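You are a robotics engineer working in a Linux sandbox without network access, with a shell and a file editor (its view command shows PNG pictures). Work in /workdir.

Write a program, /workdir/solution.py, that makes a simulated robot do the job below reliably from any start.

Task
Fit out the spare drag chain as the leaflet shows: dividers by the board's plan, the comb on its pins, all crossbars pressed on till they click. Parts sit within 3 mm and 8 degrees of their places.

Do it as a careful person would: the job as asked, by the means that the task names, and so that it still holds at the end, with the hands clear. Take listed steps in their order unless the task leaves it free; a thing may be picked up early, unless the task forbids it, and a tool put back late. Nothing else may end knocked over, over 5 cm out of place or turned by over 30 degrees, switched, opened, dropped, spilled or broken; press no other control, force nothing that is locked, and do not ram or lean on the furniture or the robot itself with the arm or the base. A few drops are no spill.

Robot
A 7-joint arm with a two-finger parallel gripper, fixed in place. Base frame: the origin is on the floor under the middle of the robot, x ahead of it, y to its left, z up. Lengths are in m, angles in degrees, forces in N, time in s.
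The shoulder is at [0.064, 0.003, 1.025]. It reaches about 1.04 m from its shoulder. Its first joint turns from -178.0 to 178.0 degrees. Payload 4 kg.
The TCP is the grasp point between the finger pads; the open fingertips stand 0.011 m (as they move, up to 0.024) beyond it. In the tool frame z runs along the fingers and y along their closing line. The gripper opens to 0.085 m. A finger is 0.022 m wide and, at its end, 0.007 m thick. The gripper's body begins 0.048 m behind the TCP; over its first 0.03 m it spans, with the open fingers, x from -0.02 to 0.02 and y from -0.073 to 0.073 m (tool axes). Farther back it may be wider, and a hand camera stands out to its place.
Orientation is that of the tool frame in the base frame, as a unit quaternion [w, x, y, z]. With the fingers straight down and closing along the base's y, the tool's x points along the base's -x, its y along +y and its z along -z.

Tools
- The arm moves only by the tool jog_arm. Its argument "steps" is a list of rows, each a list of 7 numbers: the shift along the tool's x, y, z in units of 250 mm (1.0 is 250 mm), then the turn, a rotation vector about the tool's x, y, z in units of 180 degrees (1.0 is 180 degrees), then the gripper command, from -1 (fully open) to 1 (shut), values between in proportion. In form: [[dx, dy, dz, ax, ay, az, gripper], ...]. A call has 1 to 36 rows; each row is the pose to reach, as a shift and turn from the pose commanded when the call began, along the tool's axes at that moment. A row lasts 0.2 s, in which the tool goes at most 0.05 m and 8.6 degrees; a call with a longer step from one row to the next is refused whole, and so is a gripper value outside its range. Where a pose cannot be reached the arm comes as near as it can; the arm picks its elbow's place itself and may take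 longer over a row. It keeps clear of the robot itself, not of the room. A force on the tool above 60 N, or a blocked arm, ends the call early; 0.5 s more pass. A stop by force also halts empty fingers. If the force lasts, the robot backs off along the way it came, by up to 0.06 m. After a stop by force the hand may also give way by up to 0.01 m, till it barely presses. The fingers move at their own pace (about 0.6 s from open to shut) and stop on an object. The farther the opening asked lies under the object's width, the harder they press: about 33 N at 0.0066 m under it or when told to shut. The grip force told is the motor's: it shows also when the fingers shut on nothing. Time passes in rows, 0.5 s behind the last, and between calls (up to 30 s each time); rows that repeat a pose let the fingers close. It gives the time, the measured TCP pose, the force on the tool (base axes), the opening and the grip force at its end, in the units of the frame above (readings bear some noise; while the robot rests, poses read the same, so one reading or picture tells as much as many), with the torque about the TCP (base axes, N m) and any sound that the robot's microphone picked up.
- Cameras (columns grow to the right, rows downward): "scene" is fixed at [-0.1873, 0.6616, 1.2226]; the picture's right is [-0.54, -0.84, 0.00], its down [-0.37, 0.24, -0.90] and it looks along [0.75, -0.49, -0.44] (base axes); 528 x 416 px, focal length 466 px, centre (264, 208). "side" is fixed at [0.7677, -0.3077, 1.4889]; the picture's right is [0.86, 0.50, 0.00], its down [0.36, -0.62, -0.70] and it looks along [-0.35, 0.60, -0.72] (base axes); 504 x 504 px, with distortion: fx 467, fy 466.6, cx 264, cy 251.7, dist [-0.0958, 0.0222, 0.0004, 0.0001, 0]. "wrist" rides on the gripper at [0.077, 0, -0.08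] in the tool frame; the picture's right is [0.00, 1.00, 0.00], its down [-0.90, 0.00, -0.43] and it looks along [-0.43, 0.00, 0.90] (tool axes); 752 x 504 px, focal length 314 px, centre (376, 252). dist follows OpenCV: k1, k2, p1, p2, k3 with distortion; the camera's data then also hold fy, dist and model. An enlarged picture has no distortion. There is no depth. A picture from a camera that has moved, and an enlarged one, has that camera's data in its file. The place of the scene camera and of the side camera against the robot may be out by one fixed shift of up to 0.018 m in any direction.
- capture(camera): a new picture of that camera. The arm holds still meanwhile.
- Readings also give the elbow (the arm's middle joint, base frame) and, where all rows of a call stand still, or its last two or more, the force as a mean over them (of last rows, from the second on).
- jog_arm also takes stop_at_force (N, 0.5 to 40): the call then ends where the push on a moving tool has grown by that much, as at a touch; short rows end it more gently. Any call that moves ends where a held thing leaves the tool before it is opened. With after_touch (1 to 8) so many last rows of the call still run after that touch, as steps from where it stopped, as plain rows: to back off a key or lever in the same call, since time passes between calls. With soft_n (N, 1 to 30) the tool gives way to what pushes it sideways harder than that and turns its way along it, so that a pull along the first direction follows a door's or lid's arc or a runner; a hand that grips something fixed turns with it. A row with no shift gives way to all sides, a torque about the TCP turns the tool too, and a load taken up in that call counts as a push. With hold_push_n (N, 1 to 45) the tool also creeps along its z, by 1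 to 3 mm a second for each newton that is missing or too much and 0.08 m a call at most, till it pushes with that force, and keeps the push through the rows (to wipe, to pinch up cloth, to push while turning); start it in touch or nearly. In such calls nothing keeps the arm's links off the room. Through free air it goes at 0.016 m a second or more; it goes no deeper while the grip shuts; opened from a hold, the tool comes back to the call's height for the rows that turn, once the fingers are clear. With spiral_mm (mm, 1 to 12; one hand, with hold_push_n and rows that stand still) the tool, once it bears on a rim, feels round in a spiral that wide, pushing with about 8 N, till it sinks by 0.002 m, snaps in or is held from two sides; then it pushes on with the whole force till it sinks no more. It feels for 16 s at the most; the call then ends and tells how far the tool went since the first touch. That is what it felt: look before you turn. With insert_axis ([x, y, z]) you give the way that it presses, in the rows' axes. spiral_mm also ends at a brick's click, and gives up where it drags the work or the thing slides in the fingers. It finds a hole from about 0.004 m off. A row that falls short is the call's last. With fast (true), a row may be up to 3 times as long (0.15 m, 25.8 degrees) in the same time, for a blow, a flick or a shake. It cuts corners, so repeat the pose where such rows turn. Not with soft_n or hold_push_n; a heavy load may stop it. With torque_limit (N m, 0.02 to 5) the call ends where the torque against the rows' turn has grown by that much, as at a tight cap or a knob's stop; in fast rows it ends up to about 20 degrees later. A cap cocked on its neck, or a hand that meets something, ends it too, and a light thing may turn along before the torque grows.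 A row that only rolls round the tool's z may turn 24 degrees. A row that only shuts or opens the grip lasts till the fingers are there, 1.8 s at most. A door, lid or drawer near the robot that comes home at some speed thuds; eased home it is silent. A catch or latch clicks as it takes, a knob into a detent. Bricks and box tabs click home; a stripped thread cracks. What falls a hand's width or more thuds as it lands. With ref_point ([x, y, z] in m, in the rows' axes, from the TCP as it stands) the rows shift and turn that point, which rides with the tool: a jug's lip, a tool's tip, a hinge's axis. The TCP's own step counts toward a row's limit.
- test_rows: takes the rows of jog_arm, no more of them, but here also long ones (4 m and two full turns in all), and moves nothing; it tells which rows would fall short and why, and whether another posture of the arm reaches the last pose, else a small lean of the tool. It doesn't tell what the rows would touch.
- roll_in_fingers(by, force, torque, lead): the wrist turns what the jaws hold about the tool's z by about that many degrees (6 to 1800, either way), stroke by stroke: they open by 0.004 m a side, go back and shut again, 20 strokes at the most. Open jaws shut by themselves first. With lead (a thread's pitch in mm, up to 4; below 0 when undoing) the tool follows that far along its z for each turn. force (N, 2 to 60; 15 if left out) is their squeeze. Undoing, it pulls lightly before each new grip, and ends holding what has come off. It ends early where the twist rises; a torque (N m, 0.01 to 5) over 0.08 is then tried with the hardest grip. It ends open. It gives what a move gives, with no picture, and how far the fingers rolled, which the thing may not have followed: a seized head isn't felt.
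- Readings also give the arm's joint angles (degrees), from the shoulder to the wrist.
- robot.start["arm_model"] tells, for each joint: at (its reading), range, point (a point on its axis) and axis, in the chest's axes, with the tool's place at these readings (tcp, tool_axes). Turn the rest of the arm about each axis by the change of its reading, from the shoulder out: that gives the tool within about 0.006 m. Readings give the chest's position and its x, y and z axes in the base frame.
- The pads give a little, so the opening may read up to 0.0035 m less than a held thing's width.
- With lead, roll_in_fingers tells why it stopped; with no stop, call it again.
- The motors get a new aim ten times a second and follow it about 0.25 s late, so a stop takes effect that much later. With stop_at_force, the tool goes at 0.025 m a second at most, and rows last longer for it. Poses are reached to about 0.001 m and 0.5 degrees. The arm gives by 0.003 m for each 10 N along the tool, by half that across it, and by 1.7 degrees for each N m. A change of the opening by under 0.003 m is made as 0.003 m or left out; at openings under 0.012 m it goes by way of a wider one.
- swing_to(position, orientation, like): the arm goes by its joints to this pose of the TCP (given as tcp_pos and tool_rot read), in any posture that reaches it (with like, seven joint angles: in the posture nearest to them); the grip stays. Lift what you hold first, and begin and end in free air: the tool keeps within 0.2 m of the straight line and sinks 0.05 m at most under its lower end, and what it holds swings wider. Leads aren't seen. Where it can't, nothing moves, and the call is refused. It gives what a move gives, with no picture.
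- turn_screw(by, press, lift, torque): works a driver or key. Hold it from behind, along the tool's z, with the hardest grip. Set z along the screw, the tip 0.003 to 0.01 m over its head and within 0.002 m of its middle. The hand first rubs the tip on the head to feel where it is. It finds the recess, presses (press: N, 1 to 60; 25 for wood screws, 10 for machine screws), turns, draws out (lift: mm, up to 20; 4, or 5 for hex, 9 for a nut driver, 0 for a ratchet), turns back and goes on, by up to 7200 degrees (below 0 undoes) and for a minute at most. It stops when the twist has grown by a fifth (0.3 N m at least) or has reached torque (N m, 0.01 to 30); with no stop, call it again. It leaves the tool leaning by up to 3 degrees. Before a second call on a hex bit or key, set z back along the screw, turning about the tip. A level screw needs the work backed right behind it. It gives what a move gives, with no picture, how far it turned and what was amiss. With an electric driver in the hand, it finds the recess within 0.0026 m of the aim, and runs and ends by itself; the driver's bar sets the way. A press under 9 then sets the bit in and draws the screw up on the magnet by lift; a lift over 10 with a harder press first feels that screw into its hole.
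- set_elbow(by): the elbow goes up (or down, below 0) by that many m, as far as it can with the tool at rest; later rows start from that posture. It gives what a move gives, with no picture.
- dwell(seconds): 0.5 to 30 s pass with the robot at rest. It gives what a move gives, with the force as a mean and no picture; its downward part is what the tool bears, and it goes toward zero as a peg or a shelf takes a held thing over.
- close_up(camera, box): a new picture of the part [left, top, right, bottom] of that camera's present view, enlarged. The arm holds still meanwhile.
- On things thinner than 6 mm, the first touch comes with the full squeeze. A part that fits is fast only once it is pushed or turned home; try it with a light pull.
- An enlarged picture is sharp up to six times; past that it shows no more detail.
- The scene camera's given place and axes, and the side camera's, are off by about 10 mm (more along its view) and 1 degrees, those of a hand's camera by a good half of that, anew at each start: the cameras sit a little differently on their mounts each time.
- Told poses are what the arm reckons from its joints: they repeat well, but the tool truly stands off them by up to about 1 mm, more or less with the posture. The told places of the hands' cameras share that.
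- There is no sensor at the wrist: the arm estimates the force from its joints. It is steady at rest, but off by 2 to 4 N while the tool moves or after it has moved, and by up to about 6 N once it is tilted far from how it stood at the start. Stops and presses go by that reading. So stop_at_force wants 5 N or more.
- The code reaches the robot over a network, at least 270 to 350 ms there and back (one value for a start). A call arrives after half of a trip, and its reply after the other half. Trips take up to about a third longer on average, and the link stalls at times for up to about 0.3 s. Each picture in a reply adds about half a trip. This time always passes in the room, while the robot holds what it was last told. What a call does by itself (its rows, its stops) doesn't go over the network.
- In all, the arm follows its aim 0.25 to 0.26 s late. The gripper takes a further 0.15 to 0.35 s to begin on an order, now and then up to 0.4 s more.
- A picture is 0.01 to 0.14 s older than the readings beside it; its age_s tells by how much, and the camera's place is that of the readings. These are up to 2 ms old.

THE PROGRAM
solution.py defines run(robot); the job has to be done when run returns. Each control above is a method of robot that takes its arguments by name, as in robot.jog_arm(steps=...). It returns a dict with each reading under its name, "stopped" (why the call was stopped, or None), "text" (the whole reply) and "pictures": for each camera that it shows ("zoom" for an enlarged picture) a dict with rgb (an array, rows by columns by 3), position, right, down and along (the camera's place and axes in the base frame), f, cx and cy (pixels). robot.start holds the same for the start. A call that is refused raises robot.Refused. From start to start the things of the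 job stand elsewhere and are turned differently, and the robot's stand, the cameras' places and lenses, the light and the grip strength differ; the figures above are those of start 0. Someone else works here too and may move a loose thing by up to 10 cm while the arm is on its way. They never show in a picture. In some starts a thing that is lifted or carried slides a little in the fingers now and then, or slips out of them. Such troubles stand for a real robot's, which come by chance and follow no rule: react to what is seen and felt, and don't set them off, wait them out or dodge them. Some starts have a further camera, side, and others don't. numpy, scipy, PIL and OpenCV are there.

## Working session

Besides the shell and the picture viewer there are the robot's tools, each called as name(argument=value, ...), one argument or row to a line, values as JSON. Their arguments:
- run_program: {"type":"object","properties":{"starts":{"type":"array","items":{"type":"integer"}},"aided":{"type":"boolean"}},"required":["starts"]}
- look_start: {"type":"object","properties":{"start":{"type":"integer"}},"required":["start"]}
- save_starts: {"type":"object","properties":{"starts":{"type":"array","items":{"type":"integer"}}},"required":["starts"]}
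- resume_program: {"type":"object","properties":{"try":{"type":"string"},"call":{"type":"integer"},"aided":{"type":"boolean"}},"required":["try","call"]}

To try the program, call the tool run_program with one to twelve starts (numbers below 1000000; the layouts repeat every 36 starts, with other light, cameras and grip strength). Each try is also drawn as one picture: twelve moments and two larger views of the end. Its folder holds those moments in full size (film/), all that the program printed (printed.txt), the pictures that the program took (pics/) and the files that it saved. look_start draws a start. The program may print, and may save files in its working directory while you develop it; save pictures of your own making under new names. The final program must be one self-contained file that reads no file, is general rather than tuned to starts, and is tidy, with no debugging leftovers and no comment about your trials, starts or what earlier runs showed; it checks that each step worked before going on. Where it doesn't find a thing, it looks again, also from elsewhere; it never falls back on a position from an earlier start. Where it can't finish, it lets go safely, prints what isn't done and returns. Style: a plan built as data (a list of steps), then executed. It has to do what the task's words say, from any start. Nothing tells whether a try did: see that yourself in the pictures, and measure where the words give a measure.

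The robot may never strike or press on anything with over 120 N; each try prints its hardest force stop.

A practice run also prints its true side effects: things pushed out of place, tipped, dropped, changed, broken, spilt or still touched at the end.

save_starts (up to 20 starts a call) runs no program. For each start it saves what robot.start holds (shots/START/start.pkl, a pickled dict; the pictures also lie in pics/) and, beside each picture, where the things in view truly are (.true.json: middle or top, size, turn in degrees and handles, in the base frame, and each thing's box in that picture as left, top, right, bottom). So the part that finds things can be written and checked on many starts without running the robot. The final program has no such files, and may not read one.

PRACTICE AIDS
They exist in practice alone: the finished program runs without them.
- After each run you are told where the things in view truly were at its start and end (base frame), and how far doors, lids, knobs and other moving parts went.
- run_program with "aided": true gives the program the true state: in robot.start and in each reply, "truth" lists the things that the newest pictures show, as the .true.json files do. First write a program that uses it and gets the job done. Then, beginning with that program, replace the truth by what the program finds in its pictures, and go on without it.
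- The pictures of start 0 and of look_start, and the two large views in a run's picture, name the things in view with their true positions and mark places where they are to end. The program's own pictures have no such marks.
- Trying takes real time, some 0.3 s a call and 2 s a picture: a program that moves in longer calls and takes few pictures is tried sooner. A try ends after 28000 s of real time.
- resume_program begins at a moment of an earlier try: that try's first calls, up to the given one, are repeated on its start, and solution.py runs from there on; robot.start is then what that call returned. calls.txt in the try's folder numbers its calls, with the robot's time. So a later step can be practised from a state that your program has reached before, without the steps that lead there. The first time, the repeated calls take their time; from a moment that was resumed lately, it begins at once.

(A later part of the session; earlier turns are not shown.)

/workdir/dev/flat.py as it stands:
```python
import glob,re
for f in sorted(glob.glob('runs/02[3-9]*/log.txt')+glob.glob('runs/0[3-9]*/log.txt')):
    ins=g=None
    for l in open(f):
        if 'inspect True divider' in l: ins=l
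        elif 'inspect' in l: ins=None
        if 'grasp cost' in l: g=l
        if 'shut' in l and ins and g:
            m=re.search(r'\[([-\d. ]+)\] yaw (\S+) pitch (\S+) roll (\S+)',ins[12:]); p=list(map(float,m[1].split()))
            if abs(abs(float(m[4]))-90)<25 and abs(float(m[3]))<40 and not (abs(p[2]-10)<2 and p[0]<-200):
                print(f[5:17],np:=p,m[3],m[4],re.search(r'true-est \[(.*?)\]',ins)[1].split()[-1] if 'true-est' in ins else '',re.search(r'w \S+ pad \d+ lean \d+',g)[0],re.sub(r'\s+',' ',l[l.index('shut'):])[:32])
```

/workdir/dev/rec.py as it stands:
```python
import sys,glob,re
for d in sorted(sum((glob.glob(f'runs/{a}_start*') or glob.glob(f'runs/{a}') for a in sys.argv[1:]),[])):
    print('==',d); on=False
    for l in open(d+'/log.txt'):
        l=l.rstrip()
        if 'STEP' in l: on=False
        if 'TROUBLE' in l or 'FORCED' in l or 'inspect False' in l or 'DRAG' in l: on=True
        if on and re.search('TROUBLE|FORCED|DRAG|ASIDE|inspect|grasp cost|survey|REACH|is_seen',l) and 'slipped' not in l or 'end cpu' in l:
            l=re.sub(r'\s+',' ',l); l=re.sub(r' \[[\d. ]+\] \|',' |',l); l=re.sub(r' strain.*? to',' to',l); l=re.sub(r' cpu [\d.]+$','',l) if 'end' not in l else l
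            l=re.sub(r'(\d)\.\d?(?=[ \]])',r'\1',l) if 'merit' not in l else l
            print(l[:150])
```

run_program(
  starts=[0,4,8,10,11],
  aided=true,
)

```text
start 0: the program ran to its end; ended at 1138 s after 526 calls; force stops 0; side effects: none; picture: runs/028_start0/film.png
truly, at the start (base frame, m): yellow divider middle [0.407, 0.555, 0.764], turned -45.0 degrees; yellow divider middle [0.371, 0.59, 0.764], turned -45.0 degrees; yellow divider middle [0.346, 0.495, 0.764], turned -45.0 degrees; yellow divider middle [0.311, 0.53, 0.764], turned -45.0 degrees; yellow divider middle [0.286, 0.435, 0.764], turned -45.0 degrees; yellow divider middle [0.251, 0.47, 0.764], turned -45.0 degrees; strain relief comb middle [0.32, 0.261, 0.753], turned -169.0 degrees; blue crossbar middle [0.689, 0.244, 0.754], turned -45.0 degrees; blue crossbar middle [0.718, 0.216, 0.754], turned -45.0 degrees; blue crossbar middle [0.773, 0.108, 0.745], turned -77.0 degrees; blue crossbar middle [0.584, 0.198, 0.754], turned -135.0 degrees; blue crossbar middle [0.663, 0.14, 0.754], turned -2.0 degrees; blue crossbar middle [0.646, 0.016, 0.751], turned -115.0 degrees; chain kit board middle [0.495, 0.339, 0.748], turned -45.0 degrees
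truly, at the end (base frame, m): yellow divider middle [0.608, 0.298, 0.778], turned -45.0 degrees; yellow divider middle [0.439, 0.437, 0.778], turned -45.0 degrees; yellow divider middle [0.531, 0.344, 0.778], turned -45.0 degrees; yellow divider middle [0.516, 0.391, 0.778], turned -45.0 degrees; yellow divider middle [0.454, 0.453, 0.778], turned -46.0 degrees; yellow divider middle [0.593, 0.283, 0.778], turned 135.0 degrees; strain relief comb middle [0.32, 0.261, 0.753], turned -169.0 degrees; blue crossbar middle [0.689, 0.244, 0.754], turned -45.0 degrees; blue crossbar middle [0.718, 0.216, 0.754], turned -45.0 degrees; blue crossbar middle [0.773, 0.108, 0.745], turned -77.0 degrees; blue crossbar middle [0.584, 0.198, 0.754], turned -135.0 degrees; blue crossbar middle [0.663, 0.14, 0.754], turned -2.0 degrees; blue crossbar middle [0.646, 0.016, 0.751], turned -115.0 degrees; spare drag chain middle [0.523, 0.368, 0.775], turned -45.0 degrees; chain kit board middle [0.495, 0.339, 0.748], turned -45.0 degrees; green hose plug middle [0.856, 0.142, 0.747], turned -45.0 degrees
Trying again: a divider slipped out of the fingers.
Trying again: a divider slipped out of the fingers.
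Trying again: a divider slipped out of the fingers.
Trying again: a divider slipped out of the fingers.
Trying again: a divider slipped out of the fingers.
Trying again: the fingers did not get hold of the divider.
Trying again: a divider slipped out of the fingers.
The drag chain is fitted out.

start 4: the program ran to its end; ended at 893 s after 419 calls; force stops 0; side effects: none; picture: runs/028_start4/film.png
truly, at the start (base frame, m): yellow divider middle [0.407, 0.626, 0.764], turned -45.0 degrees; yellow divider middle [0.371, 0.661, 0.764], turned -45.0 degrees; yellow divider middle [0.346, 0.566, 0.764], turned -45.0 degrees; yellow divider middle [0.311, 0.601, 0.764], turned -45.0 degrees; yellow divider middle [0.286, 0.506, 0.764], turned -45.0 degrees; yellow divider middle [0.251, 0.541, 0.764], turned -45.0 degrees; strain relief comb middle [0.332, 0.491, 0.762], turned 158.0 degrees; blue crossbar middle [0.689, 0.315, 0.754], turned -45.0 degrees; blue crossbar middle [0.718, 0.286, 0.754], turned -45.0 degrees; blue crossbar middle [0.761, 0.196, 0.745], turned 120.0 degrees; blue crossbar middle [0.624, 0.238, 0.754], turned 104.0 degrees; blue crossbar middle [0.568, 0.112, 0.753], turned -7.0 degrees; blue crossbar middle [0.702, 0.111, 0.745], turned 121.0 degrees
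truly, at the end (base frame, m): yellow divider middle [0.516, 0.461, 0.778], turned -45.0 degrees; yellow divider middle [0.439, 0.508, 0.778], turned -45.0 degrees; yellow divider middle [0.592, 0.353, 0.778], turned -45.0 degrees; yellow divider middle [0.531, 0.416, 0.778], turned -44.0 degrees; yellow divider middle [0.453, 0.523, 0.778], turned -45.0 degrees; yellow divider middle [0.609, 0.369, 0.778], turned -44.0 degrees; strain relief comb middle [0.332, 0.491, 0.762], turned 158.0 degrees; blue crossbar middle [0.689, 0.315, 0.754], turned -45.0 degrees; blue crossbar middle [0.718, 0.286, 0.754], turned -45.0 degrees; blue crossbar middle [0.761, 0.196, 0.745], turned 120.0 degrees; blue crossbar middle [0.624, 0.238, 0.754], turned 104.0 degrees; blue crossbar middle [0.567, 0.112, 0.753], turned -6.0 degrees; blue crossbar middle [0.702, 0.111, 0.745], turned 121.0 degrees; spare drag chain middle [0.523, 0.438, 0.775], turned -45.0 degrees; chain kit board middle [0.495, 0.41, 0.748], turned -45.0 degrees; chain leaflet middle [0.637, 0.701, 0.873], turned -40.0 degrees
Trying again: a divider slipped out of the fingers.
Trying again: a divider slipped out of the fingers.
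Trying again: a divider slipped out of the fingers.
Trying again: a divider slipped out of the fingers.
Trying again: a divider slipped out of the fingers.
The drag chain is fitted out.

start 8: the program ran to its end; ended at 595 s after 312 calls; force stops 0; side effects: none; picture: runs/028_start8/film.png
truly, at the start (base frame, m): yellow divider middle [0.301, 0.59, 0.764], turned -45.0 degrees; yellow divider middle [0.265, 0.626, 0.764], turned -45.0 degrees; yellow divider middle [0.24, 0.53, 0.764], turned -45.0 degrees; yellow divider middle [0.205, 0.566, 0.764], turned -45.0 degrees; yellow divider middle [0.18, 0.47, 0.764], turned -45.0 degrees; yellow divider middle [0.145, 0.506, 0.764], turned -45.0 degrees; strain relief comb middle [0.262, 0.361, 0.762], turned 130.0 degrees; blue crossbar middle [0.583, 0.279, 0.754], turned -45.0 degrees; blue crossbar middle [0.646, 0.245, 0.754], turned 180.0 degrees; blue crossbar middle [0.692, 0.179, 0.745], turned -27.0 degrees; blue crossbar middle [0.442, 0.107, 0.754], turned -31.0 degrees; blue crossbar middle [0.58, 0.148, 0.754], turned 56.0 degrees; blue crossbar middle [0.488, 0.043, 0.745], turned 45.0 degrees; green hose plug middle [0.75, 0.177, 0.747], turned -45.0 degrees; green hose plug middle [0.783, 0.145, 0.747], turned -45.0 degrees; red hose plug middle [0.814, 0.114, 0.747], turned -45.0 degrees
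truly, at the end (base frame, m): yellow divider middle [0.332, 0.472, 0.778], turned -45.0 degrees; yellow divider middle [0.503, 0.334, 0.778], turned -46.0 degrees; yellow divider middle [0.425, 0.38, 0.778], turned -45.0 degrees; yellow divider middle [0.41, 0.426, 0.778], turned -45.0 degrees; yellow divider middle [0.348, 0.488, 0.778], turned -45.0 degrees; yellow divider middle [0.487, 0.318, 0.778], turned -45.0 degrees; strain relief comb middle [0.262, 0.361, 0.762], turned 130.0 degrees; blue crossbar middle [0.583, 0.279, 0.754], turned -45.0 degrees; blue crossbar middle [0.646, 0.245, 0.754], turned 180.0 degrees; blue crossbar middle [0.692, 0.179, 0.745], turned -27.0 degrees; blue crossbar middle [0.441, 0.106, 0.754], turned -31.0 degrees; blue crossbar middle [0.58, 0.149, 0.754], turned 56.0 degrees; blue crossbar middle [0.488, 0.043, 0.745], turned 45.0 degrees; spare drag chain middle [0.417, 0.403, 0.775], turned -45.0 degrees; chain kit board middle [0.389, 0.375, 0.748], turned -45.0 degrees; chain leaflet middle [0.573, 0.652, 0.873], turned -55.0 degrees
Trying again: a divider slipped out of the fingers.
Trying again: the divider does not go into its place.
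The drag chain is fitted out.

start 10: the program ran to its end; ended at 827 s after 389 calls; force stops 0; side effects: none; picture: runs/028_start10/film.png
truly, at the start (base frame, m): yellow divider middle [0.336, 0.626, 0.764], turned -45.0 degrees; yellow divider middle [0.301, 0.661, 0.764], turned -45.0 degrees; yellow divider middle [0.276, 0.566, 0.764], turned -45.0 degrees; yellow divider middle [0.24, 0.601, 0.764], turned -45.0 degrees; yellow divider middle [0.216, 0.506, 0.764], turned -45.0 degrees; yellow divider middle [0.18, 0.541, 0.764], turned -45.0 degrees; strain relief comb middle [0.306, 0.391, 0.762], turned -121.0 degrees; blue crossbar middle [0.605, 0.434, 0.754], turned 41.0 degrees; blue crossbar middle [0.726, 0.358, 0.745], turned -129.0 degrees; blue crossbar middle [0.677, 0.284, 0.754], turned 31.0 degrees; blue crossbar middle [0.465, 0.28, 0.754], turned -128.0 degrees; blue crossbar middle [0.555, 0.194, 0.754], turned -45.0 degrees; blue crossbar middle [0.612, 0.163, 0.754], turned -73.0 degrees; chain kit board middle [0.424, 0.41, 0.748], turned -45.0 degrees; spare drag chain middle [0.453, 0.438, 0.775], turned -45.0 degrees
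truly, at the end (base frame, m): yellow divider middle [0.368, 0.508, 0.778], turned -45.0 degrees; yellow divider middle [0.383, 0.523, 0.778], turned -45.0 degrees; yellow divider middle [0.46, 0.415, 0.778], turned -45.0 degrees; yellow divider middle [0.445, 0.462, 0.778], turned 135.0 degrees; yellow divider middle [0.538, 0.369, 0.778], turned -45.0 degrees; yellow divider middle [0.522, 0.353, 0.778], turned -45.0 degrees; strain relief comb middle [0.306, 0.391, 0.762], turned -121.0 degrees; blue crossbar middle [0.605, 0.434, 0.754], turned 41.0 degrees; blue crossbar middle [0.726, 0.358, 0.745], turned -129.0 degrees; blue crossbar middle [0.677, 0.284, 0.754], turned 31.0 degrees; blue crossbar middle [0.465, 0.28, 0.754], turned -128.0 degrees; blue crossbar middle [0.555, 0.194, 0.754], turned -45.0 degrees; blue crossbar middle [0.612, 0.163, 0.754], turned -73.0 degrees; spare drag chain middle [0.453, 0.438, 0.775], turned -45.0 degrees; chain kit board middle [0.424, 0.41, 0.748], turned -45.0 degrees; chain leaflet middle [0.59, 0.673, 0.873], turned -46.0 degrees
Trying again: a divider slipped out of the fingers.
Trying again: a divider slipped out of the fingers.
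Trying again: a divider slipped out of the fingers.
Trying again: a divider slipped out of the fingers.
Trying again: a divider slipped out of the fingers.
Trying again: a divider slipped out of the fingers.
The drag chain is fitted out.

start 11: the program ran to its end; ended at 827 s after 387 calls; force stops 0; side effects: none; picture: runs/028_start11/film.png
truly, at the start (base frame, m): yellow divider middle [0.371, 0.59, 0.764], turned -45.0 degrees; yellow divider middle [0.336, 0.626, 0.764], turned -45.0 degrees; yellow divider middle [0.311, 0.53, 0.764], turned -45.0 degrees; yellow divider middle [0.276, 0.566, 0.764], turned -45.0 degrees; yellow divider middle [0.251, 0.47, 0.764], turned -45.0 degrees; yellow divider middle [0.216, 0.506, 0.764], turned -45.0 degrees; strain relief comb middle [0.23, 0.411, 0.762], turned -170.0 degrees; blue crossbar middle [0.685, 0.367, 0.754], turned -81.0 degrees; blue crossbar middle [0.682, 0.251, 0.754], turned -45.0 degrees; blue crossbar middle [0.747, 0.243, 0.754], turned -69.0 degrees; blue crossbar middle [0.507, 0.206, 0.754], turned 154.0 degrees; blue crossbar middle [0.59, 0.159, 0.754], turned -45.0 degrees; blue crossbar middle [0.653, 0.124, 0.754], turned 25.0 degrees
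truly, at the end (base frame, m): yellow divider middle [0.48, 0.427, 0.778], turned -45.0 degrees; yellow divider middle [0.403, 0.472, 0.778], turned -45.0 degrees; yellow divider middle [0.558, 0.319, 0.778], turned 135.0 degrees; yellow divider middle [0.496, 0.38, 0.778], turned -45.0 degrees; yellow divider middle [0.419, 0.488, 0.778], turned -45.0 degrees; yellow divider middle [0.572, 0.334, 0.778], turned -45.0 degrees; strain relief comb middle [0.23, 0.411, 0.762], turned -170.0 degrees; blue crossbar middle [0.686, 0.368, 0.753], turned -82.0 degrees; blue crossbar middle [0.682, 0.251, 0.754], turned -45.0 degrees; blue crossbar middle [0.747, 0.243, 0.754], turned -69.0 degrees; blue crossbar middle [0.507, 0.206, 0.754], turned 154.0 degrees; blue crossbar middle [0.59, 0.159, 0.754], turned -45.0 degrees; blue crossbar middle [0.653, 0.123, 0.754], turned 25.0 degrees; spare drag chain middle [0.488, 0.403, 0.775], turned -45.0 degrees; chain kit board middle [0.46, 0.375, 0.748], turned -45.0 degrees; green hose plug middle [0.821, 0.177, 0.747], turned -45.0 degrees
Trying again: a divider slipped out of the fingers.
Trying again: a divider slipped out of the fingers.
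Trying again: a divider slipped out of the fingers.
Trying again: a divider slipped out of the fingers.
Trying again: a divider slipped out of the fingers.
The drag chain is fitted out.
```

```bash
cd /workdir; python3 dev/rec.py 028 | grep 'TROUBLE\|==\|DRAG\|ASIDE\|False\|end cpu' | cut -c1-120 | head -100; python3 dev/flat.py | grep ^028
```

```text
== runs/028_start0
[238 482s] inspect False divider [-99 -31 20] yaw -0 pitch 0 roll 0 |true-est [-9 61 8] yaw 0 tilt 0
[264 540s] inspect False divider [-213 -53 4] yaw 87 pitch 10 roll 93 [0.31 0 0.32 0.26 0.37 0 0.39 0.14 0 0.15 0.58 0.2
[290 604s] TROUBLE the fingers did not get hold of the divider
[526 1137s] end cpu 180
== runs/028_start10
[296 636s] inspect False divider [-12 2 20] yaw 0 pitch -0 roll 0 |true-est [34 26 7] yaw 0 tilt 0
[389 827s] end cpu 89
== runs/028_start11
[43 111s] inspect False divider [-109 29 20] yaw 0 pitch 0 roll 0 |true-est [-93 40 -5] yaw -1 tilt 0
[387 827s] end cpu 109
== runs/028_start4
[43 106s] inspect False divider [-147 44 20] yaw 0 pitch -0 roll -0 |true-est [-66 -38 -5] yaw -0 tilt 0
[87 194s] inspect False divider [-147 44 20] yaw 0 pitch 0 roll -0 |true-est [-66 -39 -5] yaw -0 tilt 0
[180 387s] inspect False divider [-108 50 20] yaw -0 pitch -0 roll 0 |true-est [ 0 -20 8] yaw -0 tilt 180
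[419 893s] end cpu 97
== runs/028_start8
[103 217s] TROUBLE the divider does not go into its place
[150 290s] TROUBLE the divider does not go into its place
[312 594s] end cpu 35Traceback (most recent call last):
  File "/workdir/dev/flat.py", line 11, in <module>
    print(f[5:17],np:=p,m[3],m[4],re.search(r'true-est \[(.*?)\]',ins)[1].split()[-1] if 'true-est' in ins else '',re.search(r'w \S+ pad \d+ lean \d+',g)[0],re.sub(r'\s+',' ',l[l.index('shut'):])[:32])
                                                                                                                   ~~~~~~~~~~~~~~~~~~~~~~~~~~~~~~~~~~~~~~^^^
TypeError: 'NoneType' object is not subscriptable
```

```bash
cd /workdir && ls && ls runs | tail -20 && wc -l src/* && cat build.sh
```

```text
build.sh
dev
final.py
pics
runs
shots
solution.py
src
start0
tab.py
023_start3
023_start7
023_start9
024_start17
024_start3
024_start7
024_start9
025_start3
026_start3
027_start1
027_start2
027_start3
027_start5
027_start6
027_start7
028_start0
028_start10
028_start11
028_start4
028_start8
  147 src/a_head.py
  155 src/b_model.py
   53 src/c_view.py
  157 src/d_kit.py
  187 src/e_parts.py
   78 src/f_hand.py
  110 src/g_arm.py
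  271 src/h_bench.py
  193 src/i_planner.py
  310 src/j_job.py
   37 src/z_run.py
 1698 total
cat src/[a-z]_*.py > final.py; if [ "$1" = final ]; then cp final.py solution.py; else cat final.py dev/hook.py $@ > solution.py; fi; python3 -c "import ast;ast.parse(open('solution.py').read())"
```

```bash
cd /workdir && cat src/a_head* src/b_model* src/f_hand* src/g_arm*
```

```text
"""Fit out the spare drag chain: dividers by the board's plan, the comb, then the crossbars.

Lengths are in mm and angles in degrees; metres appear only in calls to the robot.
The kit frame has its origin in the middle of the board's top, u (x) along the chain from
link 1 to link 6, v (y) from the plan label toward the leaflet, and z up.
"""
from contextlib import suppress
from dataclasses import dataclass, field, replace
from functools import lru_cache
from itertools import product

import cv2
import numpy as np
from scipy.ndimage import gaussian_filter1d, map_coordinates
from scipy.optimize import least_squares
from scipy.spatial.transform import Rotation


class Trouble(Exception):
    """A step did not work out."""


# ---------------------------------------------------------------- geometry

UP = np.array([0.0, 0.0, 1.0])
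DOWN = np.diag([1.0, -1.0, -1.0])       # fingers down, hand camera on the +x side


def vec(*values):
    return np.array(values, float)


def turn(axis, angle):
    return Rotation.from_euler(axis, angle, degrees=True).as_matrix()


def spin(rotvec):
    return Rotation.from_rotvec(rotvec, degrees=True).as_matrix()


def rotvec_of(R):
    return Rotation.from_matrix(R).as_rotvec(degrees=True)


def wrap(angle):
    return (angle + 180.0) % 360.0 - 180.0


def azimuth(v):
    return float(np.degrees(np.arctan2(v[1], v[0])))


def angle_between(a, b):
    return float(np.degrees(np.arctan2(np.linalg.norm(np.cross(a, b)), np.dot(a, b))))


def turn_onto(a, b):
    """The rotation vector of the least turn that takes direction a onto direction b."""
    axis = np.cross(a, b)
    return axis / (np.linalg.norm(axis) + 1e-12) * angle_between(a, b)


def unit(v):
    return v / np.linalg.norm(v, axis=-1, keepdims=True)


def corners(xs, ys, zs):
    return np.array(list(product(xs, ys, zs)), float)


class Pose:
    """A rigid transform; `a @ b` chains two, `a(points)` maps points."""

    def __init__(self, p=(0, 0, 0), R=np.eye(3)):
        self.p, self.R = np.array(p, float), np.array(R, float)

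    def __matmul__(self, other):
        return Pose(self(other.p), self.R @ other.R)

    def __call__(self, points):
        return np.asarray(points, float) @ self.R.T + self.p

    def inv(self):
        return Pose(-self.R.T @ self.p, self.R.T)

    def shifted(self, by):
        return Pose(self.p + by, self.R)

    def nudged(self, x):
        """Moved by x[:3] and turned by x[3:], both in its own axes."""
        return self @ Pose(x[:3], spin(x[3:6]))


def misalignment(a, b):
    return float(np.linalg.norm(rotvec_of(a.R.T @ b.R)))


def lean_of(tool):
    return angle_between(tool.R[:, 2], -UP)


class Solids:
    """A set of boxes, each given by its pose and its half sizes."""

    def __init__(self, boxes):
        self.boxes = list(boxes)
        self.p = np.reshape([pose.p for pose, _ in self.boxes], (-1, 1, 3))
        self.R = np.reshape([pose.R for pose, _ in self.boxes], (-1, 3, 3))
        self.half = np.reshape([half for _, half in self.boxes], (-1, 1, 3))

    @classmethod
    def spanning(cls, spans):
        """From rows of (x from, x to, y from, y to, z from, z to)."""
        spans = np.reshape(spans, (-1, 3, 2))
        return cls((Pose(span.mean(1)), np.ptp(span, axis=1) / 2) for span in spans)

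    def __add__(self, other):
        return Solids(self.boxes + other.boxes)

    def grown(self, by):
        return Solids((pose, half + by) for pose, half in self.boxes)

    def at(self, frame):
        return Solids((frame @ pose, half) for pose, half in self.boxes)

    def rising_above(self, height):
        return Solids((pose, half) for pose, half in self.boxes if pose.p[2] + np.abs(pose.R[2]) @ half > height)

    def gap(self, points):
        """The least distance of the points from the boxes, below 0 inside of one."""
        local = self.R.transpose(0, 2, 1) @ points.T - (self.p @ self.R).transpose(0, 2, 1)
        return float((np.abs(local) - self.half.transpose(0, 2, 1)).max(1).min(initial=np.inf))

    def hide(self, points, eye):
        """For each point, whether a box lies between it and the eye."""
        start, ray = (points - self.p) @ self.R, (eye - points) @ self.R + 1e-9
        a, b = (-self.half - start) / ray, (self.half - start) / ray
        enter, leave = np.minimum(a, b).max(-1), np.maximum(a, b).min(-1)
        return np.any((enter < leave) & (leave > 0.01) & (enter < 1), axis=0)

    def surface(self, step):
        """Points all over the boxes' faces."""
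        points = []
        for pose, half in self.boxes:
            grid = corners(*(np.linspace(-h, h, int(2 * h / step) + 2) for h in half))
            points.append(pose(grid[np.isclose(np.abs(grid), half).any(1)]))
        return np.concatenate(points)


# ---------------------------------------------------------------- the kit's dimensions

BENCH_HEIGHT = 750.0                     # where the search for the board begins
BENCH_Z = -9.0                           # bench top in the kit frame
BOARD = (-310.0, 310.0, -150.0, 150.0)   # rectangles are (u from, u to, v from, v to)
SURROUNDINGS = (-420.0, 480.0, -240.0, 270.0)
LABEL, LABEL_Z = (-60.0, 140.0, -117.6, -42.6), 1.0
NAME_TAG = (-75.0, 75.0, -144.2, -128.2)
CELLS = list(product(range(6), range(2)))       # of the plan: (link, near or far slot)
CELL = (12.3, 6.65)
CELL_U = [-40.0 + 32.0 * k for k in range(6)]
CELL_V = [-89.1, -69.7]
PLATE, PLATE_Z = (-165.0, 165.0, -15.0, 95.0), 12.0
CHAIN, CHAIN_Z = (-131.0, 131.0, 2.0, 78.0), 52.0
CHAIN_V = 40.0
LINK_U = [43.65 * (k - 2.5) for k in range(6)]
SLOT_V = [CHAIN_V - 11.0, CHAIN_V + 11.0]
FLOOR_Z = 20.5
NOTCH_Z = 46.2
PIN_U = -149.0
HOLDERS = list(product((-215.0, -265.0), (90.0, 5.0, -80.0)))
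HOLDER_Z = 7.0
LEVELS = (BENCH_Z, 0.0, PLATE_Z, FLOOR_Z, CHAIN_Z)    # on which a loose part can lie


def cell_rect(link, row):
    u, v = CELL_U[link], CELL_V[row]
    return u - CELL[0], u + CELL[0], v - CELL[1], v + CELL[1]


def kit_solids():
    lugs = [CHAIN[0]] + [u + side for u in LINK_U for side in (-8.5, 8.5)] + [CHAIN[1]]
    spans = [(-900, 900, -400, 500, -90, BENCH_Z), (*BOARD, -20, 0), (*PLATE, 0, PLATE_Z),
             (-161, 161, 6, 74, 0, 16), (*CHAIN, 0, FLOOR_Z)]
    for wall in ((2, 8), (72, 78)):
        spans += [(*CHAIN[:2], *wall, 0, NOTCH_Z)]
        spans += [(*lug, *wall, 0, CHAIN_Z) for lug in zip(lugs[::2], lugs[1::2])]
    spans += [(PIN_U - 2.5, PIN_U + 2.5, v - 2.5, v + 2.5, 0, 32) for v in (CHAIN_V - 18, CHAIN_V + 18)]
    spans += [(u - 15.5, u + 15.5, v - 5.5, v + 5.5, -5, HOLDER_Z) for u, v in HOLDERS]
    return Solids.spanning(spans)


KIT_SOLIDS = kit_solids()
YELLOWISH = Solids.spanning([(*cell_rect(*cell), 0, LABEL_Z) for cell in CELLS])


def ground_at(u, v):
    """The height of the bare kit's top, or of the bench, at these places."""
    ground = np.full(u.shape, BENCH_Z)
    for pose, half in KIT_SOLIDS.boxes:
        over = (np.abs(u - pose.p[0]) <= half[0]) & (np.abs(v - pose.p[1]) <= half[1])
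        ground[over] = np.maximum(ground[over], pose.p[2] + half[2])
    return ground


# The leaflet is a card that leans back behind the board; its frame lies in its lower edge.
LEAFLET_SLOPE = turn('x', 62)
LEAFLET_ROOM = Solids.spanning([(-225, 225, -5, 315, -150, 15)])
ANY_LEAFLET_ROOM = Solids.spanning([(-380, 380, -5, 315, -200, 0)]).at(Pose((0, 155, BENCH_Z), LEAFLET_SLOPE))

# How things look in the blue channel: a ground shade, then rectangles with theirs.
KIT_PATTERN = (125, [(PLATE, 140), (CHAIN, 45), (LABEL, 200), (NAME_TAG, 180)]
               + [(cell_rect(*cell), 55) for cell in CELLS])
LEAFLET_PATTERN = (
    200,
    [(drawing, 100) for drawing in (
        (-193, 68, 282, 299), (-190, -150, 190, 215), (-150, -108, 180, 206), (-66, -2, 158, 210), (1, 50, 170, 222),
        (50, 99, 158, 212), (100, 162, 167, 219), (103, 195, 133, 141), (-140, -102, 25, 75), (-92, -55, 55, 78),
        (-55, -15, 46, 72), (8, 50, 68, 94), (50, 92, 59, 86), (105, 196, 54, 86))]
    + [((u, u + 10, v, v + 21), 80) for u, v in ((-197, 253), (-96, 253), (2, 253), (101, 253), (-197, 121), (-97, 121))]
    + [(part, 35) for part in (
        (-26, -3, 253, 273), (72, 95, 253, 273), (171, 194, 253, 273), (-58, -42, 190, 216), (30, 45, 205, 219),
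        (53, 68, 188, 201), (141, 156, 191, 216), (-120, -111, 118, 142), (-157, -145, 53, 91))])


# ---------------------------------------------------------------- the parts

def contrast(a, b):
    return (a - b) / (a + b + 12)


@dataclass(eq=False)
class Kind:
    """A kind of part. Its frame lies in its middle, x along its length and z up as it is fitted."""
    name: str
    count: int              # in the kit
    half: np.ndarray        # half sizes
    pieces: list            # the corners of the convex pieces that make it up
    tint: object            # of (red, green, blue), the board being grey: above 0 for its colour
    stances: list           # the turns in which it can lie
    ways: list              # the turns that leave it as it was
    grip_z: float           # the height at which it is gripped
    short_by: tuple         # how far short of a quarter turn it may be let go and still fall onto its next face

    def solid(self, pose):
        return Solids([(pose, self.half)])

    def height(self, R):
        """How high its middle stands over its lowest point."""
        return float(np.abs(R[2]) @ self.half)


HALF_TURN, FLIP = Pose(R=turn('z', 180)), Pose(R=turn('x', 180))
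DIVIDER = Kind(
    'divider', len(HOLDERS), vec(12, 2, 15.5),
    [np.vstack([corners((-x, x), (-y, y), (-z, z))
                for x, y, z in ((12, 1.3, 14.7), (11.3, 2, 14.7), (10.7, 2, 15.3), (10.7, 1.3, 16))])],
    lambda r, g, b: np.minimum(contrast(g, b) - 0.22, 0.22 - np.abs(contrast(r, g) - 0.02)),
    [np.eye(3), turn('x', 90), turn('y', 90)], [Pose(), HALF_TURN, FLIP, FLIP @ HALF_TURN], 0.0, ())
COMB = Kind(
    'comb', 1, vec(27, 8, 13),
    [corners((-27, 27), (-8, 8), (-13, -1))]
    + [corners((x - 2, x + 2), (-8, 8), (-13, 13)) for x in (-25, -11, 0, 11, 25)],
    lambda r, g, b: np.min([contrast(r, b) - 0.24, 1.2 * contrast(r, g) - 0.5 * contrast(g, b) - 0.05,
                            contrast(g, b) - 0.25 * contrast(r, g)], 0),
    [turn('x', roll) for roll in (0, 90, -90, 180)], [Pose(), HALF_TURN], -2.0, (0, 15))
CROSSBAR = Kind(
    'crossbar', len(LINK_U), vec(38, 8, 5),
    [np.vstack([corners((-x, x), (-y, y), (z,)) for x, y, z in ((37.7, 7.7, -4.5), (38.2, 8, 5.8))])],
    lambda r, g, b: np.minimum(contrast(b, r) - 0.13, 1.6 * contrast(b, g) - 0.13),
    [turn('x', roll) for roll in (0, 90)], [Pose(), HALF_TURN], -1.0, (0, 15, 25))


@dataclass(eq=False)
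class Part:
    kind: Kind
    pose: Pose
    stray: bool = False     # whether it has been dropped or moved
    laid_out: bool = False  # whether it stands upright in a place that was chosen for it
    moves: int = 0          # since it was last a stray
    drags: int = 0          # since it was last laid down
    failures: int = 0
    misses: list = field(default_factory=list)      # tool poses at which a grasp failed


def solids_of(parts):
    return Solids((part.pose, part.kind.half) for part in parts)


@dataclass(eq=False)
class Seat:
    """A place for a part in the kit frame; it sinks `depth` into it, or is merely laid down."""
    kind: Kind
    pose: Pose
    depth: float = 0.0


ACROSS = turn('z', 90)
HOLDER_SEATS = [Seat(DIVIDER, Pose((u, v, 15.8)), HOLDER_Z) for u, v in HOLDERS]
SLOT_SEATS = {(link, row): Seat(DIVIDER, Pose((LINK_U[link], SLOT_V[row], 29.7)), 6.1) for link, row in CELLS}
COMB_SEAT = Seat(COMB, Pose((PIN_U, CHAIN_V, 29.0), ACROSS), 16.0)
NOTCH_SEATS = [Seat(CROSSBAR, Pose((u, CHAIN_V, 52.9), ACROSS), 4.2) for u in LINK_U]



# ---------------------------------------------------------------- the hand

FULL_OPENING = 85.0
PAD = corners(np.arange(-10.5, 11), (0,), np.arange(-25.5, 0))      # a point for each mm2, from the fingertip
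HAND_BODY = Solids.spanning([
    (-24, 24, -77, 77, -90, -44), (-42, 42, -42, 42, -160, -66), (-61, -38, -22, 22, -140, -84),
    (60, 106, -22, 22, -120, -69), (30, 86, -50, 50, -210, -86), (-55, 55, -55, 55, -340, -150)]).surface(14.0)


def tip_reach(opening):
    """How far the fingertips stand beyond the TCP; they swing on 57 mm links."""
    return 23.7 - 0.91 * (57.15 - np.sqrt(57.15 ** 2 - (opening / 2 - 5) ** 2))


def fingers(narrow, wide):
    """The room that the fingers take up between two openings: tips, shafts, links and knuckles."""
    tip, spans = tip_reach(narrow), []
    for half_width, thickness, z0, z1 in ((11, 7, tip - 6.5, tip), (11, 13.5, tip - 38, tip - 6.5),
                                          (15, 33, tip - 58, tip - 38), (19, 50 - 0.2 * wide, -70, tip - 58)):
        spans += [(-half_width, half_width, narrow / 2, wide / 2 + thickness, z0, z1),
                  (-half_width, half_width, -wide / 2 - thickness, -narrow / 2, z0, z1)]
    return Solids.spanning(spans)


@lru_cache(maxsize=None)
def finger_points(narrow, wide):
    boxes = fingers(narrow, wide).boxes
    return np.vstack([Solids(boxes[:4]).surface(4.0), Solids(boxes[4:]).surface(8.0)])


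@dataclass
class Grasp:
    tool: Pose              # in the part's frame
    width: float
    opening: float          # on the way in
    skew: float             # the angle at which the pads meet the part's faces

    @property
    def askew(self):
        """The turn that the closing fingers give the part."""
        return Pose(R=spin(self.skew * self.tool.R[:, 0]))

    @property
    def release(self):
        return self.width + 8.4

    def drawn_back(self, by):
        return replace(self, tool=self.tool @ Pose((0, 0, -by)))


def pad_area(kind, grasp):
    """The mm2 of the part's side that either pad covers at least."""
    pad = grasp.tool(PAD + (tip_reach(grasp.width) - grasp.width / 2 * np.tan(np.radians(abs(grasp.skew)))) * UP)
    return int(np.all(np.abs(pad) <= kind.half, axis=1).sum())


def frailty(kind, grasp):
    """The cost of a small hold."""
    return min((100 / pad_area(kind, grasp)) ** 2, 10 + 200 / pad_area(kind, grasp))


def all_grasps(kind, skew=0, side=0):
    """The deepest grasps across each of the part's axes, from all round, each with its cost.

    They may meet its faces at an angle `skew`, and be moved off its middle: by a `side` of 1 or -1
    till the pads cover about a quarter of the part, by more till they cover a mere strip."""
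    for axis, sign, pitch, room in product((1, 0, 2), (1, -1), range(-180, 180, 5), (8.0, 4.5, 2.5)):
        y = sign * np.eye(3)[axis]
        z = spin(pitch * y) @ -np.eye(3)[1 if axis == 2 else 2]
        x, width = np.cross(y, z), 2 * kind.half[axis]
        place = (kind.grip_z * (axis != 2) * UP + (5.5 - tip_reach(width)) * z
                 + side * sign * (7.0 + 0.45 * np.abs(x) @ kind.half) * x)
        opening = round(2 * (np.abs(spin(skew * x) @ y) @ kind.half + room))
        if opening <= FULL_OPENING:
            yield (Grasp(Pose(place, np.column_stack([x, y, z])), width, opening, skew),
                   (1.5, 0, 1 + 6 * (kind is DIVIDER))[axis] + 8 / room - 1 + abs(skew) / 3)


# ---------------------------------------------------------------- the arm

class Arm:
    """Moves in absolute poses, and knows what the arm can reach."""

    def __init__(self, robot):
        self.robot = robot
        self.opening = FULL_OPENING
        self.clicks = 0
        self.read(robot.start)
        self.aim = self.tool
        model = robot.start['arm_model']
        joints = 1000 * np.array(model['point'])
        self.shoulder = vec(*joints[0][:2], joints[1][2]) + 1000 * np.array(robot.start['chest position'])
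        self.upper_arm = np.linalg.norm(joints[3] - joints[1])
        self.forearm = np.linalg.norm(joints[5] - joints[3])
        self.hand = np.linalg.norm(1000 * np.array(model['tcp']) - joints[5])

    def read(self, reply):
        w, x, y, z = reply['tool_rot']
        self.tool = Pose(1000 * np.array(reply['tcp_pos']), Rotation.from_quat([x, y, z, w]).as_matrix())
        self.width = 1000 * reply['width']
        self.joints = reply['joint angles']
        self.force = np.array(reply['contact_force'], float)
        self.clicks += any(sound in str(reply.get('heard')) for sound in ('snap', 'click'))

    def bearing(self, point):
        return azimuth(point - self.shoulder)

    def heading(self, pose):
        """The side on which the hand camera stands; 0 is away from the robot."""
        level = pose.R[:, 0] + np.cross(UP, pose.R[:, 1])
        return wrap(azimuth(level) - self.bearing(pose.p))

    def strain(self, pose):
        """0 for an easy pose, 1 and more for one at or past the arm's limits."""
        to_wrist = pose.p - self.hand * pose.R[:, 2] - self.shoulder
        span = np.linalg.norm(to_wrist)
        stretch = (span / (self.upper_arm + self.forearm) - 0.93) / 0.05
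        if stretch >= 1:
            return stretch
        lift = np.arccos(np.clip((self.upper_arm ** 2 + span ** 2 - self.forearm ** 2)
                                 / (2 * self.upper_arm * span), -1, 1))
        side = unit(np.cross(to_wrist, UP))
        forearm = to_wrist - spin(np.degrees(lift) * side) @ to_wrist * self.upper_arm / span
        bend = angle_between(forearm, pose.R[:, 2]) * np.sign(np.cross(pose.R[:, 2], forearm) @ side)
        shoulder = angle_between(to_wrist, UP) - np.degrees(lift)
        return max(0.0, stretch, (330 - span) / 60, (25 - shoulder) / 15, (30 - bend) / 18, (bend - 100) / 12,
                   (abs(self.heading(pose)) - 120) / 35)

    def is_wound_up(self):
        """Whether the elbow has wandered far from its plain place, toward a joint's end stop."""
        return self.joints[1] < 0 or abs(self.joints[0] - self.bearing(self.tool.p)) > 85

    def swing(self, goal):
        """Go by the joints into the plain elbow-up posture."""
        x, y, z, w = Rotation.from_matrix(goal.R).as_quat().tolist()
        like = [self.bearing(goal.p), 20.0, 0.0, 80.0, 0.0, 70.0, self.heading(goal)]
        self.read(self.robot.swing_to(position=(goal.p / 1000).tolist(), orientation=[w, x, y, z], like=like))
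        self.aim = self.tool

    def path(self, start, goal, pace=45.0):
        """Poses for the rows from start to goal; the wrist never rolls through its end stop."""
        roll = self.heading(goal) - self.heading(start) + wrap(self.bearing(goal.p) - self.bearing(start.p))
        lean, last_lean = (turn_onto(-UP, end.R[:, 2]) for end in (start, goal))
        shift, tilt, upright = goal.p - start.p, last_lean - lean, spin(-lean) @ start.R
        count = int(max(np.linalg.norm(shift) / pace, (abs(roll) + np.linalg.norm(tilt)) / 8)) + 1
        return [Pose(start.p + t * shift, spin(lean + t * tilt) @ turn('z', t * roll) @ upright)
                for t in np.arange(1, count + 1) / count]

    def follow(self, poses, pushing=False, **options):
        """Run through the poses; False if the arm was stopped or fell short.

        In free air the measured pose then serves as the aim; while pushing, the two differ."""
        grip = float(np.clip(1 - 2 * self.opening / FULL_OPENING, -1, 1))
        for first in range(0, len(poses), 30):
            chunk = poses[first:first + 30]
            steps = [self.aim.inv() @ pose for pose in chunk]
            rows = [[*(step.p / 250).tolist(), *(rotvec_of(step.R) / 180).tolist(), grip] for step in steps]
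            reply = self.robot.jog_arm(steps=rows, **options)
            self.read(reply)
            if reply['stopped'] or 'out of reach' in reply['text']:
                self.aim = self.tool
                return False
            self.aim = chunk[-1]
        if not pushing:
            self.aim = self.tool
        return True

    def go(self, goal, pace=45.0, **options):
        return self.follow(self.path(self.aim, goal, pace) + [goal], **options)

    def settle_at(self, goal, pace=45.0, **options):
        """Go there and take out what is left of the error."""
        arrived = self.go(goal, pace, **options)
        for _ in range(2):
            if arrived and (np.linalg.norm(self.tool.p - goal.p) > 0.35 or misalignment(self.tool, goal) > 0.4):
                arrived = self.go(goal)
        return arrived

    def set_opening(self, opening):
        """Open or shut the fingers, and wait till they stand still."""
        self.opening = opening
        for _ in range(3):
            before = self.width
            self.follow([self.aim] * 3)
            if abs(self.width - before) < 0.3 or abs(self.width - opening) < 1.5:
                break
```

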